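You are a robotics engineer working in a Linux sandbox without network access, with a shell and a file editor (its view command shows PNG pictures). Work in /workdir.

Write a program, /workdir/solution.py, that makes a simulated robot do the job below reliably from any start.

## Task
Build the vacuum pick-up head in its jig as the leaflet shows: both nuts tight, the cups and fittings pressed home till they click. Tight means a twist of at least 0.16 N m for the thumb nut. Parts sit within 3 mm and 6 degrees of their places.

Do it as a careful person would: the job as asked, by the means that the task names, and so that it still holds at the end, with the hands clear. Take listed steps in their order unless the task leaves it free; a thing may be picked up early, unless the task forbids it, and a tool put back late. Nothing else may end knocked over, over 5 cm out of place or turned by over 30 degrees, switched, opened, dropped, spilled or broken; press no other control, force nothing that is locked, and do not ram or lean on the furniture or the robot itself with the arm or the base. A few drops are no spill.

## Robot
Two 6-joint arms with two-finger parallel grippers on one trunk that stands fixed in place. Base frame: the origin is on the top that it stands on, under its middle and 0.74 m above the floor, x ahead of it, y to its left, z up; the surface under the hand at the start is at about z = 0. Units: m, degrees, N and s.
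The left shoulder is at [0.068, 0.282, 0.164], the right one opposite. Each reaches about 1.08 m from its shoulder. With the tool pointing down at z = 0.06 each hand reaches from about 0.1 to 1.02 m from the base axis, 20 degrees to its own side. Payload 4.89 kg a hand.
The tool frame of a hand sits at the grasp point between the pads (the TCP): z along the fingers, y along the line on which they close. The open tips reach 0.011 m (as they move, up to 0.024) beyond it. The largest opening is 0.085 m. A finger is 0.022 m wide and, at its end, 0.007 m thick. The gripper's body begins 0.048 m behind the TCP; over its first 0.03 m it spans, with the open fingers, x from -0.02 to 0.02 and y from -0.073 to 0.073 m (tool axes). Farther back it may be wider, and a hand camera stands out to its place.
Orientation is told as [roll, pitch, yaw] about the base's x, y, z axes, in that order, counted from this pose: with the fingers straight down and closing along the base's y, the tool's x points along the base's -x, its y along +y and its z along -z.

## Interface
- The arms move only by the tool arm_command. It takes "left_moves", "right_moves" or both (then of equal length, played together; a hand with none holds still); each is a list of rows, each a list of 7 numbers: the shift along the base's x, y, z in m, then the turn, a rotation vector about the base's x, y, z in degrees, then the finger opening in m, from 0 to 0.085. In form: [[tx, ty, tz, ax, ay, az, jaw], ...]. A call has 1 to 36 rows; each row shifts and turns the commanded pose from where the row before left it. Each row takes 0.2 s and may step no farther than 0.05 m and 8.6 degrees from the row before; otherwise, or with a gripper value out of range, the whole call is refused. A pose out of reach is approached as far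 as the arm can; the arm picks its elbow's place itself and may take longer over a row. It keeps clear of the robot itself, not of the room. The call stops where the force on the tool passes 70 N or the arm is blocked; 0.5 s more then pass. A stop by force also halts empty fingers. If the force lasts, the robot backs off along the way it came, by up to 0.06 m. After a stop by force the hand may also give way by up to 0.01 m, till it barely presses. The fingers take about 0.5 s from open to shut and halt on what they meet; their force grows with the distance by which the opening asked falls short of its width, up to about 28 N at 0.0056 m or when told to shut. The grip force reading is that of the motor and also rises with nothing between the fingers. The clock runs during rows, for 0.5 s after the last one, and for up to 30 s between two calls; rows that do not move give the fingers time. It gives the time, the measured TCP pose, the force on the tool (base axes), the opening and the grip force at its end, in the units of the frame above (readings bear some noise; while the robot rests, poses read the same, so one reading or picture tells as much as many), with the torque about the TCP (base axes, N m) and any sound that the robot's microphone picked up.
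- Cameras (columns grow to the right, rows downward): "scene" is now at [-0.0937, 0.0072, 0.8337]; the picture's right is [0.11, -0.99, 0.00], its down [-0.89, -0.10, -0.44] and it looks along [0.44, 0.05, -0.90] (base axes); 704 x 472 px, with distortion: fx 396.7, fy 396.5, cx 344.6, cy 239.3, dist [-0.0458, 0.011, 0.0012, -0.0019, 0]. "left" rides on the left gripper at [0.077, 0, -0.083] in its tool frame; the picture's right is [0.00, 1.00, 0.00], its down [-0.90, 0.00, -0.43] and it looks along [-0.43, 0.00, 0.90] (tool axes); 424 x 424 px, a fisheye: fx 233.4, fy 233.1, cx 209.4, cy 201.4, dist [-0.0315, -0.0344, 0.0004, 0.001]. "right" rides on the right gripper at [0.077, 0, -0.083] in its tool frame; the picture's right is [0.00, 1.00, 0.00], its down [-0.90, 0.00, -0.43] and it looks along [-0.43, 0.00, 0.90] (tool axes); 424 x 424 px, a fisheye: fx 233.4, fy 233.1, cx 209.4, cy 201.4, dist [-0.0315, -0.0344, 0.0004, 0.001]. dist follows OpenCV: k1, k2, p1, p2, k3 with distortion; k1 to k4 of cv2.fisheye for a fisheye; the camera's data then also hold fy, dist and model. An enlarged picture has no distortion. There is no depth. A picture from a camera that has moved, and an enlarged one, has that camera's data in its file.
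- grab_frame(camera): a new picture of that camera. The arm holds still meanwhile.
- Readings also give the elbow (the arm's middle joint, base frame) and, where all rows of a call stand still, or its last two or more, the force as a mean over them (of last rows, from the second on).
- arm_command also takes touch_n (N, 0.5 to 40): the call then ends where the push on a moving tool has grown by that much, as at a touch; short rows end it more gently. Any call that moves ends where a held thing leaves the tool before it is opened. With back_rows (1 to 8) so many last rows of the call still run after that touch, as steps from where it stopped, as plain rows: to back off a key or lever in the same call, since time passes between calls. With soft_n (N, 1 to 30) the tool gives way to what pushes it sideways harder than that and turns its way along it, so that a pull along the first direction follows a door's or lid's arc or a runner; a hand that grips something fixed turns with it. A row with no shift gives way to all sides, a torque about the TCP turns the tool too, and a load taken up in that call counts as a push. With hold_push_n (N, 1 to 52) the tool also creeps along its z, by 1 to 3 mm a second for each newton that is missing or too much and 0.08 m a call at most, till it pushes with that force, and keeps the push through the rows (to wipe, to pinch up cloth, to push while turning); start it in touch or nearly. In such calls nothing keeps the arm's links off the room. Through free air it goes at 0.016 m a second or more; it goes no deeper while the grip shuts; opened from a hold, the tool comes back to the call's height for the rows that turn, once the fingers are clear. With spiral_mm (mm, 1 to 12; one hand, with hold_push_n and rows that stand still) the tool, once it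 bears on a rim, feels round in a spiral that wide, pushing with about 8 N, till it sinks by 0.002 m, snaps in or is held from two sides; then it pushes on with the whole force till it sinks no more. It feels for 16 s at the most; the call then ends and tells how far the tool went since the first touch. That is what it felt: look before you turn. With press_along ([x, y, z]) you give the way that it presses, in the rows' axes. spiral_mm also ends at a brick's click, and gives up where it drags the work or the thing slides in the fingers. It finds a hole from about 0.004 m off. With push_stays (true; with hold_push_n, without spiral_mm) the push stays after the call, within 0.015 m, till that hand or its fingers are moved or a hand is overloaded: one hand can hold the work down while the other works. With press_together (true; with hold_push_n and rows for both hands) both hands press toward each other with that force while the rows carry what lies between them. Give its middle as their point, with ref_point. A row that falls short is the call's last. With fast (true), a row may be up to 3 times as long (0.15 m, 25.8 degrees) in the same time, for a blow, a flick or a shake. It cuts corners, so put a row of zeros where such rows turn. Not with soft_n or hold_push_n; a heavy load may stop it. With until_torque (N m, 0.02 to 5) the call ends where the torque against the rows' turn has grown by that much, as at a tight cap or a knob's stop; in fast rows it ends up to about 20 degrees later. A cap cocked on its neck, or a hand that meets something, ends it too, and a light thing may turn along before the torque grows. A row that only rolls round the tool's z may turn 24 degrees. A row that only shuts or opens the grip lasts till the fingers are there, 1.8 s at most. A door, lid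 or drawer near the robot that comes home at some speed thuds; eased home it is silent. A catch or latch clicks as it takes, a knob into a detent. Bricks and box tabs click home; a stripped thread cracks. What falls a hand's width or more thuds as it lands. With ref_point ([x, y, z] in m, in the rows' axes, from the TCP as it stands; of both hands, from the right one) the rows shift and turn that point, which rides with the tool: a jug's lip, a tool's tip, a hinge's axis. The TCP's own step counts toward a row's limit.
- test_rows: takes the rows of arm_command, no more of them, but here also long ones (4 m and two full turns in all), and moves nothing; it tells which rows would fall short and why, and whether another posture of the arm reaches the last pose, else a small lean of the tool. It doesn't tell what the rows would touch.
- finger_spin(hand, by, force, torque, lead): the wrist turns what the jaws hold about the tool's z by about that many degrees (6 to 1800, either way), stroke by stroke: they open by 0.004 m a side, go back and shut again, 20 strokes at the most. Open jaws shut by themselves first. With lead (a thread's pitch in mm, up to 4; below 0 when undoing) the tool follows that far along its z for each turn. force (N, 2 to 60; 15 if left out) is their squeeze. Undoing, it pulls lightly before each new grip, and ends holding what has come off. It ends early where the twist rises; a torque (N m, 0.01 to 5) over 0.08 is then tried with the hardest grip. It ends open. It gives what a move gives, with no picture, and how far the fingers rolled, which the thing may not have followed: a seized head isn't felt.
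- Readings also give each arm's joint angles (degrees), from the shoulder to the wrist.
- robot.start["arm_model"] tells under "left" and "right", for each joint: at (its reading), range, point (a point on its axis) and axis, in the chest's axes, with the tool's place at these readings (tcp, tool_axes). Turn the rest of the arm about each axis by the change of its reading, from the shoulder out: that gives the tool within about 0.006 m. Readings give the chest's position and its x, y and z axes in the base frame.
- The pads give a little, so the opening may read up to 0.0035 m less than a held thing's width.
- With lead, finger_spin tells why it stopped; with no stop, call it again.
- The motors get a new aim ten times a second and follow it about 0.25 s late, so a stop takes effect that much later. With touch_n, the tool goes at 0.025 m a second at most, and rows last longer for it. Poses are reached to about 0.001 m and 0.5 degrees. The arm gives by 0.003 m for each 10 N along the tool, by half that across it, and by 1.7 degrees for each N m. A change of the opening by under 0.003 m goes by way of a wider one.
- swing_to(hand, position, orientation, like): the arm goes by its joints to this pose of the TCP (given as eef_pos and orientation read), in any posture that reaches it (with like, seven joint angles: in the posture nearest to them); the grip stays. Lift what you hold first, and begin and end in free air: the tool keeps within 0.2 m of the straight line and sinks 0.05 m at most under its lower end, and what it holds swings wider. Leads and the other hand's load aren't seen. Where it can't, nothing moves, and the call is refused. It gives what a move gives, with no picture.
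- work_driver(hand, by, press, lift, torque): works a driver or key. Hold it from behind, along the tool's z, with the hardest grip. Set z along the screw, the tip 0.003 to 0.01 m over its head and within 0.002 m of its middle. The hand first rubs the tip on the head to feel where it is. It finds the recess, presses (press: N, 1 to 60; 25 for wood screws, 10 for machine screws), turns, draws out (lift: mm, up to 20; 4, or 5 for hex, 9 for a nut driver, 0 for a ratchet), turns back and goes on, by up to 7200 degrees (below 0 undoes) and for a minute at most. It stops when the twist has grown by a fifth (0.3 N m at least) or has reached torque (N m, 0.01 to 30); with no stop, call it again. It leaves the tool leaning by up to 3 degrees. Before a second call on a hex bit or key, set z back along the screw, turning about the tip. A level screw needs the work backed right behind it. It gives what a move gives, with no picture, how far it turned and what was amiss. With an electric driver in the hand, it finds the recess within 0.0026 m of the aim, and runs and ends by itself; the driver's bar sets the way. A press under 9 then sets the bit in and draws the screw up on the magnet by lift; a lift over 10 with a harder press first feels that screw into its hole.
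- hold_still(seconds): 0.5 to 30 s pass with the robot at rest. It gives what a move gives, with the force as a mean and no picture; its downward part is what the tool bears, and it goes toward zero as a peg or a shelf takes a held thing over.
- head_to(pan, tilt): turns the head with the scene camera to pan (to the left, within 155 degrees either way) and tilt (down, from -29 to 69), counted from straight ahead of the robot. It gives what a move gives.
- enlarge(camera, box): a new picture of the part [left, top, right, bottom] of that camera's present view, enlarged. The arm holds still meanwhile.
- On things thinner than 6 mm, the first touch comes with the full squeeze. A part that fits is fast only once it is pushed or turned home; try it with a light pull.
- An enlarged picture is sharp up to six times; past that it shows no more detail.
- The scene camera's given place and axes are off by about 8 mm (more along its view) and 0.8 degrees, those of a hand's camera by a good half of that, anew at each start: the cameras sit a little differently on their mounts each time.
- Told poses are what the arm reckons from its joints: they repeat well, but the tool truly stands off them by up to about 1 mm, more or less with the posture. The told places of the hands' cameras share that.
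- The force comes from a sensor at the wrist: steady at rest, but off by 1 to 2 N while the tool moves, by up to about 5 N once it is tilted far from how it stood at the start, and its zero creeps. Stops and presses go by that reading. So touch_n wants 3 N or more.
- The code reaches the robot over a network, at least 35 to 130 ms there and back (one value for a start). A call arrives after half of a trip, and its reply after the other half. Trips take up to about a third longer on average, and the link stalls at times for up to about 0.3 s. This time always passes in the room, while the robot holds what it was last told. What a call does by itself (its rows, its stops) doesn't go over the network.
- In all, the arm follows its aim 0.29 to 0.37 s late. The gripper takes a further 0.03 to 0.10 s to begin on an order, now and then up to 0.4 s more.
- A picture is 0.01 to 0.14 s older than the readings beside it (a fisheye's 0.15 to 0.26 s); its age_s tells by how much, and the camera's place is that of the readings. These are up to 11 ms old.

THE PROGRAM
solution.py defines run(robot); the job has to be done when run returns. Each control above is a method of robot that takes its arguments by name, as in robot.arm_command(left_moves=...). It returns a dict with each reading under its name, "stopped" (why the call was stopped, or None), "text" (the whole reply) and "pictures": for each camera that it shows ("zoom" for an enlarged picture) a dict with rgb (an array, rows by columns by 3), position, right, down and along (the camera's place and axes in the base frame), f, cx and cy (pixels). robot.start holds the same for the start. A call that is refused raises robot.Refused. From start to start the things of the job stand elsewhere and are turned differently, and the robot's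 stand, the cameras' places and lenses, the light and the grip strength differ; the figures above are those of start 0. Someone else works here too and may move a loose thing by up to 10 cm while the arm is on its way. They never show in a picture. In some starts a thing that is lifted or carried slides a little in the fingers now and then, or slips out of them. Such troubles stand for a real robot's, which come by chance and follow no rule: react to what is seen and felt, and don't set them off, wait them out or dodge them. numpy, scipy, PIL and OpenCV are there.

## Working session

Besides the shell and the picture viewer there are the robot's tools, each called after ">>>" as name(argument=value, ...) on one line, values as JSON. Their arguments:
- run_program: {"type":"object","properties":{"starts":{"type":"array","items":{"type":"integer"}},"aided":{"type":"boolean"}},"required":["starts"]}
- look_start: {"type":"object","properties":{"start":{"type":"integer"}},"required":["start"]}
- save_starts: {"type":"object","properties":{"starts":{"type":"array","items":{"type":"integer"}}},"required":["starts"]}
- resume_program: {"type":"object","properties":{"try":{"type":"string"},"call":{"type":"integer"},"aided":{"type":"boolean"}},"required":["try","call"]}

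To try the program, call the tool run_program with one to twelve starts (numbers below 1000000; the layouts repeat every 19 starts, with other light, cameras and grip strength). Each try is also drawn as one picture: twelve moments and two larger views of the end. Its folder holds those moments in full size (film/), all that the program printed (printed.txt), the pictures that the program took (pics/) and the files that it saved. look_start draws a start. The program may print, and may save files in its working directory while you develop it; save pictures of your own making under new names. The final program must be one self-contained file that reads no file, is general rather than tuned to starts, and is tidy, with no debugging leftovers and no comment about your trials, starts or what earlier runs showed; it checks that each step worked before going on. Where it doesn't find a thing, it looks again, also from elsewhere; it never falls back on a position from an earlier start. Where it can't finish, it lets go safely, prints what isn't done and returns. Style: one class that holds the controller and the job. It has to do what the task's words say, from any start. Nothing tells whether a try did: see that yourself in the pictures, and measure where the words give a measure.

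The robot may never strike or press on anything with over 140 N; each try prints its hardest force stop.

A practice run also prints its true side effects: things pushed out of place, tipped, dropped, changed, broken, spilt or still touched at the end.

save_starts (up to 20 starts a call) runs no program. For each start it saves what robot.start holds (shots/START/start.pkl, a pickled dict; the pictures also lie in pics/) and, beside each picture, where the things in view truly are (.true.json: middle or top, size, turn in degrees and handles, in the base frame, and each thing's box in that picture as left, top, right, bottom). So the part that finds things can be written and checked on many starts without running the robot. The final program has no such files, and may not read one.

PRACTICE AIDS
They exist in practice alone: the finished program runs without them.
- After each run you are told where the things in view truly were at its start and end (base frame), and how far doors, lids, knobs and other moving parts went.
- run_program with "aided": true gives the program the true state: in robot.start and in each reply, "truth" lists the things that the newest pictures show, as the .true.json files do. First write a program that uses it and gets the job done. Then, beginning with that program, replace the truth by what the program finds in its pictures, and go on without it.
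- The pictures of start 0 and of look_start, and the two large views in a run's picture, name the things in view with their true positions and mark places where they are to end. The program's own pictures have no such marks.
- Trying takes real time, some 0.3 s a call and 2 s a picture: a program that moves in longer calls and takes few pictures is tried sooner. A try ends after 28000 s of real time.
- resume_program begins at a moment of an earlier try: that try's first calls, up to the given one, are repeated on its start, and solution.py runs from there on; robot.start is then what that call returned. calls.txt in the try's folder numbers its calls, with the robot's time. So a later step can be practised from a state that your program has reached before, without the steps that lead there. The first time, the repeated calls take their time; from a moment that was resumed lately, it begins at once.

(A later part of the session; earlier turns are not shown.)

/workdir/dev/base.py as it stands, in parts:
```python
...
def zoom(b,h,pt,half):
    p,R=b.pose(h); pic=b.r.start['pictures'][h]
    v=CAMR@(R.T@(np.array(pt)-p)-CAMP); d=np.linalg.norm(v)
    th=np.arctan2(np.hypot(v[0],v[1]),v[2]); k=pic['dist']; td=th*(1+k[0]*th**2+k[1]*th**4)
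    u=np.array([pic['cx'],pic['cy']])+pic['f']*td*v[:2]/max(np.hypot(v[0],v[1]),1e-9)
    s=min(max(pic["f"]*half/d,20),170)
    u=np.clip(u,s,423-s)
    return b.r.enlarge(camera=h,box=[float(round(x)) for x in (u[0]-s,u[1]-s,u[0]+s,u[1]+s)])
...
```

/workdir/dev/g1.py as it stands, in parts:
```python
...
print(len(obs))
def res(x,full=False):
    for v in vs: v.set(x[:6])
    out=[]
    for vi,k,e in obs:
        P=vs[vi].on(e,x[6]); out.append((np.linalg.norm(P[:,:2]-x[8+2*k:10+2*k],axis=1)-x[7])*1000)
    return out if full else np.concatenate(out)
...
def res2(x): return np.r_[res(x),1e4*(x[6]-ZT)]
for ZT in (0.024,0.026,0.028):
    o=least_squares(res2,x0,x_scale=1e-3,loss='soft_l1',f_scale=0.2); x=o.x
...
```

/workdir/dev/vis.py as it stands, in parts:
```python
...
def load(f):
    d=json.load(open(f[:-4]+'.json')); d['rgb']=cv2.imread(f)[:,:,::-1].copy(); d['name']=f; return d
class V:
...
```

View /workdir/pics/a.png

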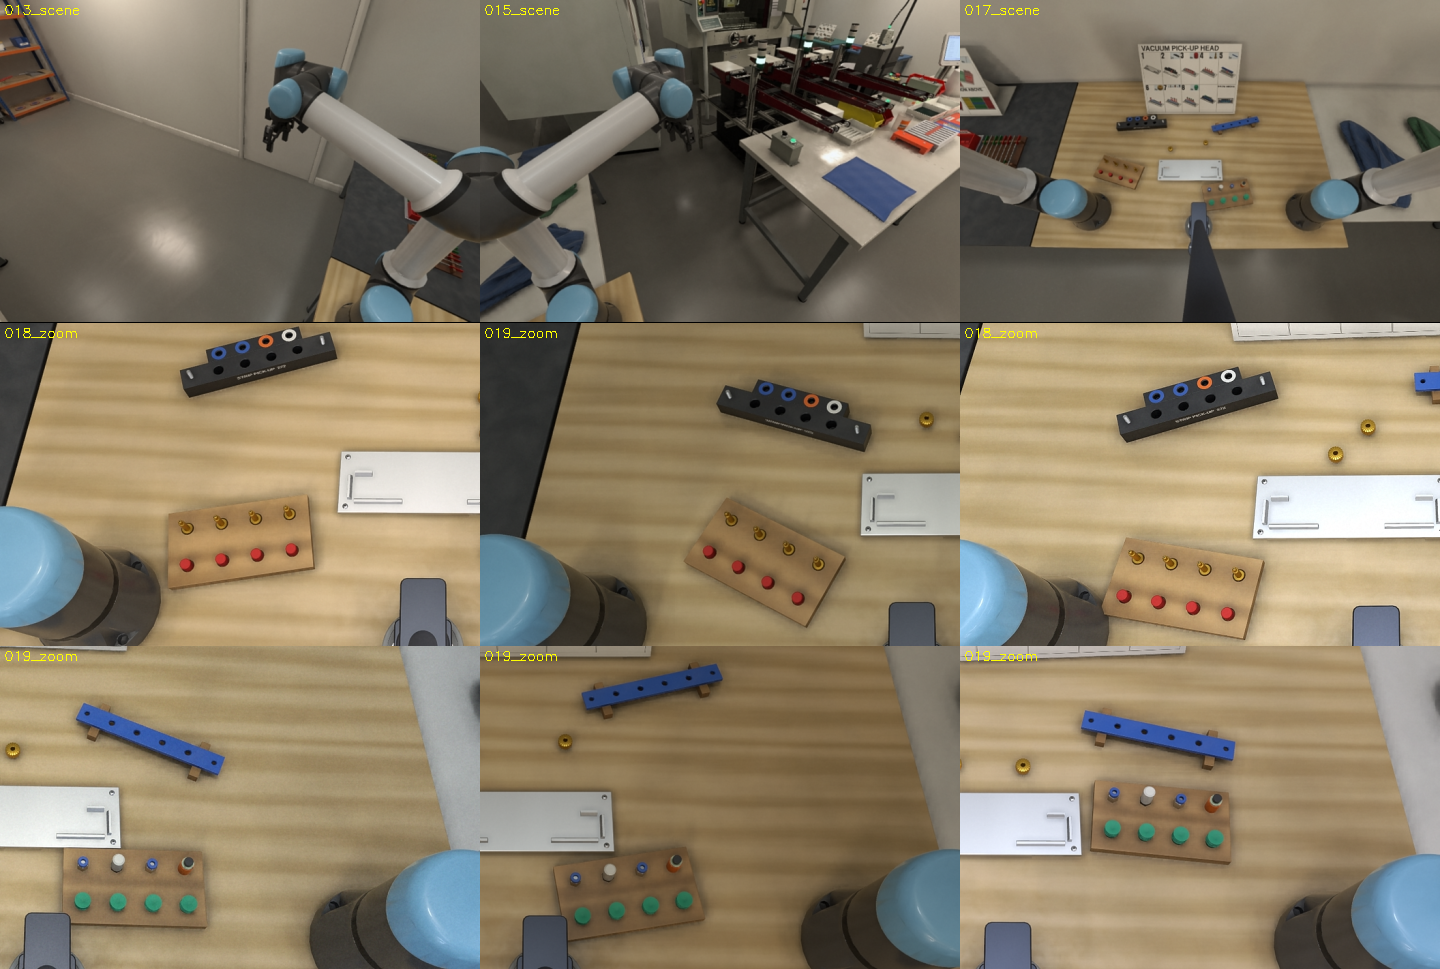

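View /workdir/pics/b.png

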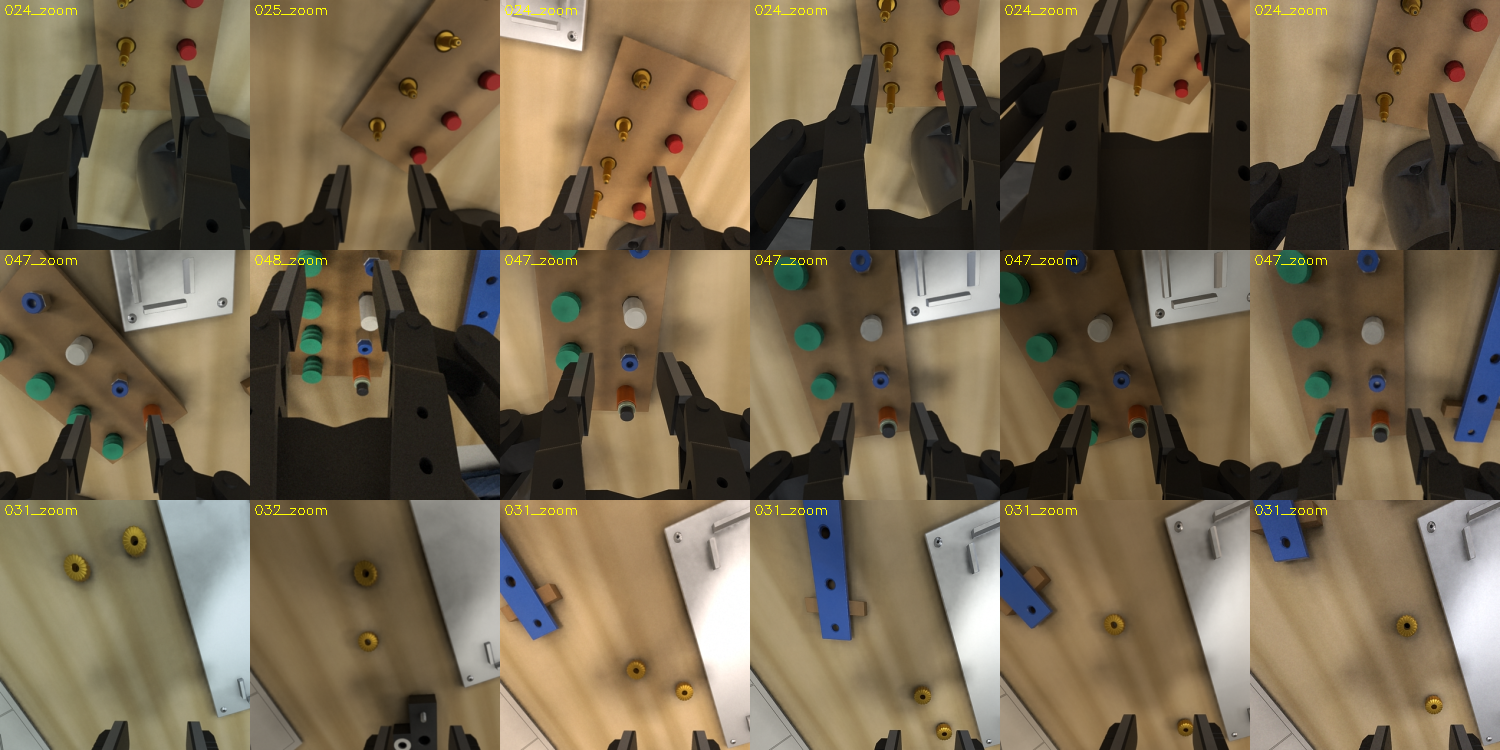

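```bash
cd /workdir; cat > dev/g6.py <<'EOF'
import sys; sys.path.insert(0,'/workdir/dev')
from vis import *
S=(1,4,9,10,13,15)
WOOD=np.array([1.0,0.8,0.55])
def chroma(img,gain):
    f=img*gain+4
    return np.log(f[...,0]/f[...,1]),np.log(f[...,2]/f[...,1]),f.max(2)
tiles=[]
W=700
for s in S:
    Z=sorted(glob.glob(f'/workdir/runs/007_start{s}/pics/*zoom.png'))
    for ks,ref in (((0,1),0),((2,3,4,5,6),6),((7,8,9,10,11),11)):
        r=load(Z[ref])['rgb'].reshape(-1,3).astype(float); med=np.median(r,0); gain=WOOD/med*med[1]/0.8
        H=np.zeros((250,250,3)); N=np.zeros((250,250))
        for k in ks:
            v=V(load(Z[k])); a,b,m=chroma(v.img,gain); ok=m>45
            i=np.clip(((a+1.5)/3.5*250).astype(int),0,249)[ok]; j=np.clip(((1.25-b)/3.5*250).astype(int),0,249)[ok]
            np.add.at(H,(j,i),(v.img*gain)[ok]); np.add.at(N,(j,i),1)
        im=np.where(N[...,None]>3,H/np.maximum(N[...,None],1),255).clip(0,255).astype(np.uint8)
        for g in np.arange(-1.5,2,0.5): im[::3,int((g+1.5)/3.5*250)]=160
        for g in np.arange(-2,1.2,0.5): im[int((1.25-g)/3.5*250),::3]=160
        im[:,int(1.5/3.5*250)]=0; im[int(1.25/3.5*250)]=0
        tiles.append(im); print(s,ref,med,end='; ')
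cv2.imwrite('/workdir/pics/a.png',np.vstack([np.hstack(tiles[k::3]) for k in range(3)])[:,:,::-1])
EOF
python3 dev/g6.py
```

```text
1 0 [182. 157. 115.]; 1 6 [141. 134. 101.]; 1 11 [146. 127.  91.]; 4 0 [137. 118.  84.]; 4 6 [112.  94.  65.]; 4 11 [117.  99.  68.]; 9 0 [194. 173. 132.]; 9 6 [184. 151. 107.]; 9 11 [158. 133.  95.]; 10 0 [171. 152. 114.]; 10 6 [144. 127.  97.]; 10 11 [155. 136. 103.]; 13 0 [129. 110.  78.]; 13 6 [132. 108.  75.]; 13 11 [128. 105.  71.]; 15 0 [172. 151. 117.]; 15 6 [155. 133. 101.]; 15 11 [140. 119.  88.]; 
```

View /workdir/pics/a.png

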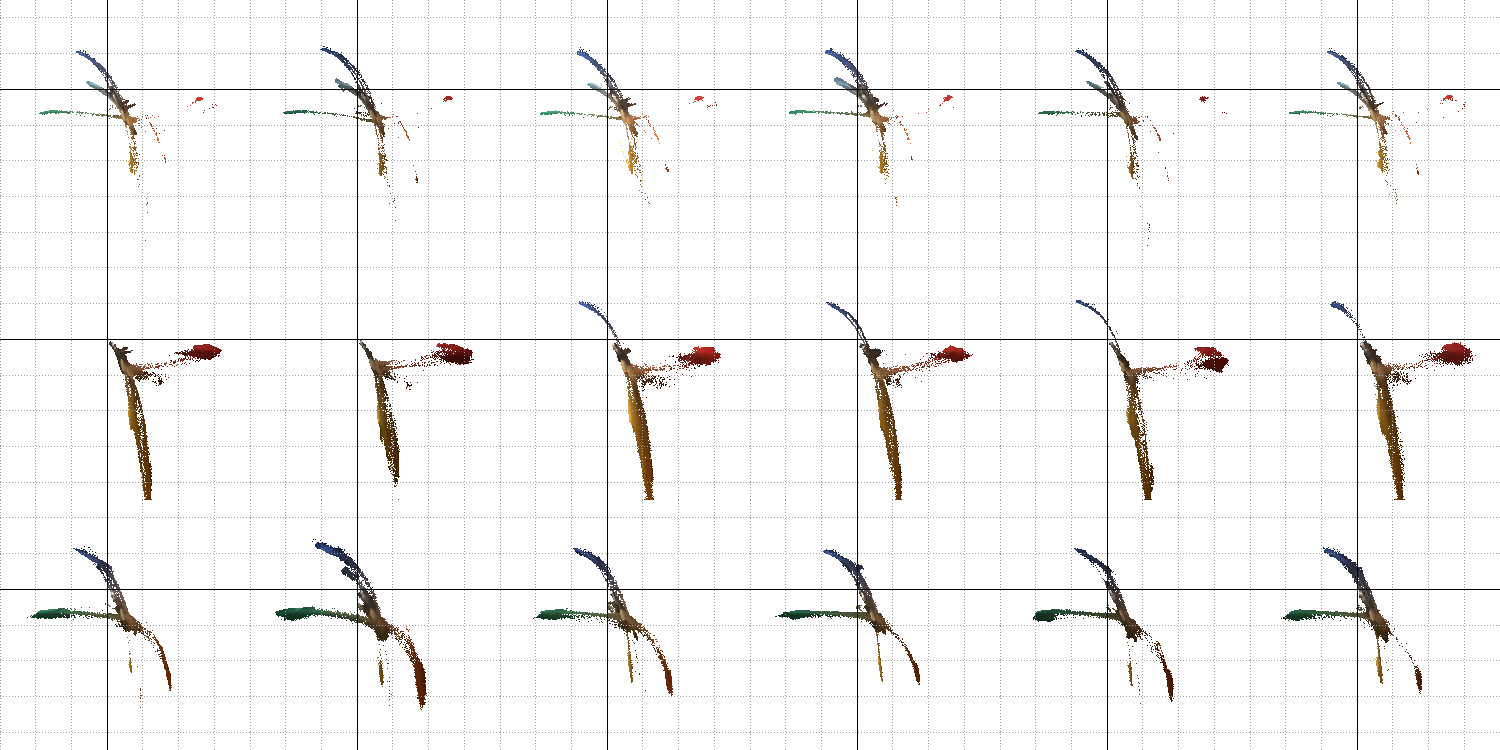

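```bash
cd /workdir; cat > dev/g7.py <<'EOF'
import re,json,glob,numpy as np,pickle
from scipy.spatial.transform import Rotation as Rot
R0=np.diag([-1.,1,-1])
L=[l for l in open('runs/006_start0/printed.txt') if l.startswith(' t ')]
cams=[json.load(open(f)) for f in sorted(glob.glob('runs/006_start0/pics/*zoom.json'))]
for l in L:
    a=re.findall(r'\[([^\]]*)\]',l); p=np.array(eval(a[0])); o=eval(a[1]); R=Rot.from_euler('xyz',o,degrees=True).as_matrix()@R0
    q=p+R@[0.077,0,-0.083]; c=min(cams,key=lambda c:np.linalg.norm(q-c['position'])+np.linalg.norm(R[:,1]-c['right'])*0.1)
    if np.linalg.norm(q-c['position'])>0.005: continue
    A=np.array([c['right'],c['down'],c['along']])
    print(np.round(p,2),o[2],np.round(R.T@(c['position']-p)*1e3,1),'base',np.round((c['position']-q)*1e3,1),np.round((A@R)[2],4),np.round((A@R)[0],4))
for i in range(6):
    d=pickle.load(open(f'shots/{i}/start.pkl','rb'))
    for h in ('left','right'):
        R=Rot.from_euler('xyz',d[h+'_orientation'],degrees=True).as_matrix()@R0; c=d['pictures'][h]
        print(i,h,np.round(R.T@(c['position']-np.array(d[h+'_eef_pos']))*1e3,1),np.round(R.T@c['along'],4),np.round((np.array(d['arm_model'][h]['tcp'])+d['chest position']-d[h+'_eef_pos'])*1e3,1))
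EOF
python3 dev/g7.py | awk 'NR<=16 || NR%3==0 || NR>33'
```

```text
[0.47 0.25 0.12] 0.0 [ 75.3   0.2 -82.8] base [ 1.7  0.2 -0.2] [-4.300e-01 -7.000e-04  9.028e-01] [2.e-04 1.e+00 1.e-03]
[0.43 0.3  0.12] 89.9 [ 76.6  -1.  -83. ] base [ 1.   0.4 -0. ] [-4.296e-01  2.000e-04  9.031e-01] [ 1.e-04  1.e+00 -2.e-04]
[0.44 0.21 0.12] -79.6 [ 76.4   1.  -82.9] base [ 1.1 -0.4 -0.1] [-4.309e-01  3.000e-04  9.024e-01] [7.e-04 1.e+00 0.e+00]
[0.44 0.26 0.09] 44.6 [ 75.9  -1.  -82.9] base [ 1.4  0.1 -0.1] [-4.298e-01 -8.000e-04  9.030e-01] [2.e-04 1.e+00 1.e-03]
[0.49 0.2  0.16] -39.8 [ 75.9   0.6 -83.1] base [ 1.2 -0.2  0.1] [-4.299e-01 -3.000e-04  9.028e-01] [1.2e-03 1.0e+00 9.0e-04]
[0.39 0.24 0.08] 18.2 [ 75.8  -0.5 -82.9] base [ 1.3 -0.1 -0.1] [-4.304e-01 -6.000e-04  9.026e-01] [0.0011 1.     0.0012]
[0.32 0.04 0.2 ] 0.0 [ 75.7   0.1 -82.8] base [ 1.3  0.1 -0.2] [-4.294e-01 -1.000e-04  9.031e-01] [-1.e-04  1.e+00  1.e-04]
[0.32 0.14 0.08] 0.0 [ 75.7   0.1 -83.2] base [1.3 0.1 0.2] [-4.292e-01 -5.000e-04  9.033e-01] [-0.e+00  1.e+00  5.e-04]
[ 0.32 -0.07  0.08] 0.0 [ 76.    0.2 -83.1] base [1.  0.2 0.1] [-0.4301 -0.0017  0.9028] [-1.0e-04  1.0e+00  1.9e-03]
[0.24 0.14 0.08] -90.2 [ 76.9   1.2 -82.8] base [ 1.2 -0.1 -0.2] [-4.313e-01  4.000e-04  9.023e-01] [ 6.e-04  1.e+00 -3.e-04]
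[ 0.24 -0.06  0.08] -89.8 [ 76.9   0.9 -82.7] base [ 0.9 -0.1 -0.3] [-4.318e-01  4.000e-04  9.020e-01] [ 7.e-04  1.e+00 -2.e-04]
[0.24 0.14 0.08] -170.0 [ 77.8   0.2 -83.1] base [ 0.9 -0.1  0.1] [-4.301e-01  3.000e-04  9.028e-01] [ 0.e+00  1.e+00 -3.e-04]
[ 0.24 -0.06  0.08] -170.1 [ 77.9  -0.2 -83. ] base [0.8 0.3 0. ] [-0.4307  0.0017  0.9025] [ 0.0016  1.0001 -0.0011]
[ 0.47 -0.21  0.12] -0.1 [ 77.4   0.2 -83.4] base [-0.4  0.2  0.4] [-4.308e-01 -3.000e-04  9.024e-01] [0.0011 1.     0.001 ]
[ 0.39 -0.17  0.12] 89.9 [ 76.8   0.8 -83.2] base [-0.8  0.2  0.2] [-4.294e-01  5.000e-04  9.032e-01] [ 0.0012  1.     -0.    ]
[ 0.4  -0.23  0.1 ] -59.7 [ 77.3  -0.5 -83.5] base [-0.6  0.   0.5] [-4.318e-01 -6.000e-04  9.019e-01] [2.e-04 1.e+00 8.e-04]
[ 0.22 -0.17  0.08] 119.9 [ 76.3   0.6 -83.2] base [-0.9  0.3  0.2] [-4.304e-01  6.000e-04  9.027e-01] [ 8.e-04  1.e+00 -3.e-04]
[ 0.3  -0.2   0.09] 170.3 [ 76.1  -0.  -83.2] base [-0.9  0.2  0.2] [-0.4299  0.0011  0.9028] [ 7.e-04  1.e+00 -1.e-03]
[ 0.25 -0.19  0.09] 170.3 [ 75.8   0.1 -83.2] base [-1.2  0.1  0.2] [-4.306e-01  3.000e-04  9.025e-01] [ 7.e-04  1.e+00 -1.e-04]
[ 0.23 -0.22  0.09] 99.9 [ 76.7   0.6 -83.4] base [-0.7  0.2  0.4] [-4.295e-01  2.000e-04  9.031e-01] [-0.e+00  1.e+00 -1.e-04]
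[0.36 0.15 0.08] 59.9 [ 77.    1.  -83.2] base [-0.9  0.5  0.2] [-4.300e-01 -7.000e-04  9.029e-01] [3.e-04 1.e+00 1.e-03]
[0.35 0.07 0.08] 150.3 [ 76.1   0.2 -83.5] base [-0.8  0.3  0.5] [-0.4304  0.0013  0.9026] [ 1.3e-03  1.0e+00 -8.0e-04]
0 left [ 75.6   0.  -83.3] [-0.4298 -0.001   0.903 ] [-0.2  0.1  0.1]
0 right [ 77.7   0.2 -83.2] [-4.306e-01 -8.000e-04  9.025e-01] [0.  0.3 0. ]
1 left [ 77.4   0.7 -83. ] [-0.4305  0.0011  0.9026] [-0.2  0.2 -0.1]
1 right [ 77.2  -0.6 -83. ] [-4.314e-01 -2.000e-04  9.022e-01] [-0.1  0.2 -0.2]
2 left [ 77.3   0.8 -83. ] [-0.4292 -0.0011  0.9033] [-0.2  0.2  0.2]
2 right [ 76.7  -0.8 -83.2] [-4.293e-01  3.000e-04  9.032e-01] [0.3 0.2 0.1]
3 left [ 77.6  -0.4 -83.2] [-4.296e-01  9.000e-04  9.031e-01] [-0.2  0.2  0.2]
3 right [ 76.3   0.4 -83.1] [-4.295e-01  5.000e-04  9.031e-01] [-0.1  0.2  0. ]
4 left [ 77.2  -0.7 -83.1] [-0.4314 -0.001   0.9023] [-0.2 -0.1  0.2]
4 right [ 76.5   0.5 -83.1] [-4.311e-01 -9.000e-04  9.022e-01] [0.  0.1 0. ]
5 left [ 76.6   1.1 -83. ] [-4.307e-01 -4.000e-04  9.024e-01] [0.  0.2 0. ]
5 right [ 77.1  -0.6 -83. ] [-4.315e-01 -4.000e-04  9.021e-01] [0.  0.1 0.1]
```

```bash
cd /workdir; cat > dev/g8.py <<'EOF'
src=open('/workdir/dev/g1.py').read()
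pre,post=src.split("def res(x,full=False):")
exec(pre)
import re
R0=np.diag([-1.,1,-1]); CAM=Rot.from_euler('y',0).as_matrix()
t=np.radians(25.48); CAMR=np.array([[0,1,0],[-np.cos(t),0,-np.sin(t)],[-np.sin(t),0,np.cos(t)]])
L=[np.array(eval(re.findall(r'\[([^\]]*)\]',l)[0])) for l in open('/workdir/runs/006_start0/printed.txt') if l.startswith(' t ')]
for mode in 'ab':
    if mode=='b':
        for k,v in enumerate(vs):
            R=v.A0.T@CAMR; v.p0=L[k//3]+R@[0.077,0,-0.083]
    exec("def res(x,full=False):"+post.replace("(0.024,0.026,0.028)","(0.026,)"))
EOF
python3 dev/g8.py | sed 's/np.float64//g'
```

```text
23
0.026 [-1.46 -2.53  3.21] [-0.48  0.17 -0.05] [0.02600013 0.01099788] 0.14396035980288716
[0.03597818 0.03599084 0.03598436] [0.4524302  0.25560985] -72.36378170395855
[(5, (0.15)), (7, (0.11)), (7, (0.11)), (8, (0.09)), (12, (0.04)), (13, (0.06)), (13, (0.05)), (14, (0.07)), (19, (0.07)), (20, (0.04)), (20, (0.05)), (26, (0.24)), (27, (0.07)), (27, (0.05)), (28, (0.08)), (33, (0.11)), (34, (0.08)), (34, (0.07)), (35, (0.03)), (39, (0.22)), (40, (0.21)), (40, (0.18)), (41, (0.37))]
0.026 [-1.56 -1.77  3.51] [-0.33  0.19  0.02] [0.02600063 0.0109905 ] 0.14942959786547627
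[0.03597391 0.0359754  0.03595791] [0.45135224 0.25566357] -72.43709554462755
[(5, (0.13)), (7, (0.09)), (7, (0.1)), (8, (0.14)), (12, (0.04)), (13, (0.05)), (13, (0.03)), (14, (0.07)), (19, (0.08)), (20, (0.05)), (20, (0.05)), (26, (0.25)), (27, (0.12)), (27, (0.14)), (28, (0.1)), (33, (0.09)), (34, (0.05)), (34, (0.05)), (35, (0.1)), (39, (0.23)), (40, (0.21)), (40, (0.18)), (41, (0.38))]
```

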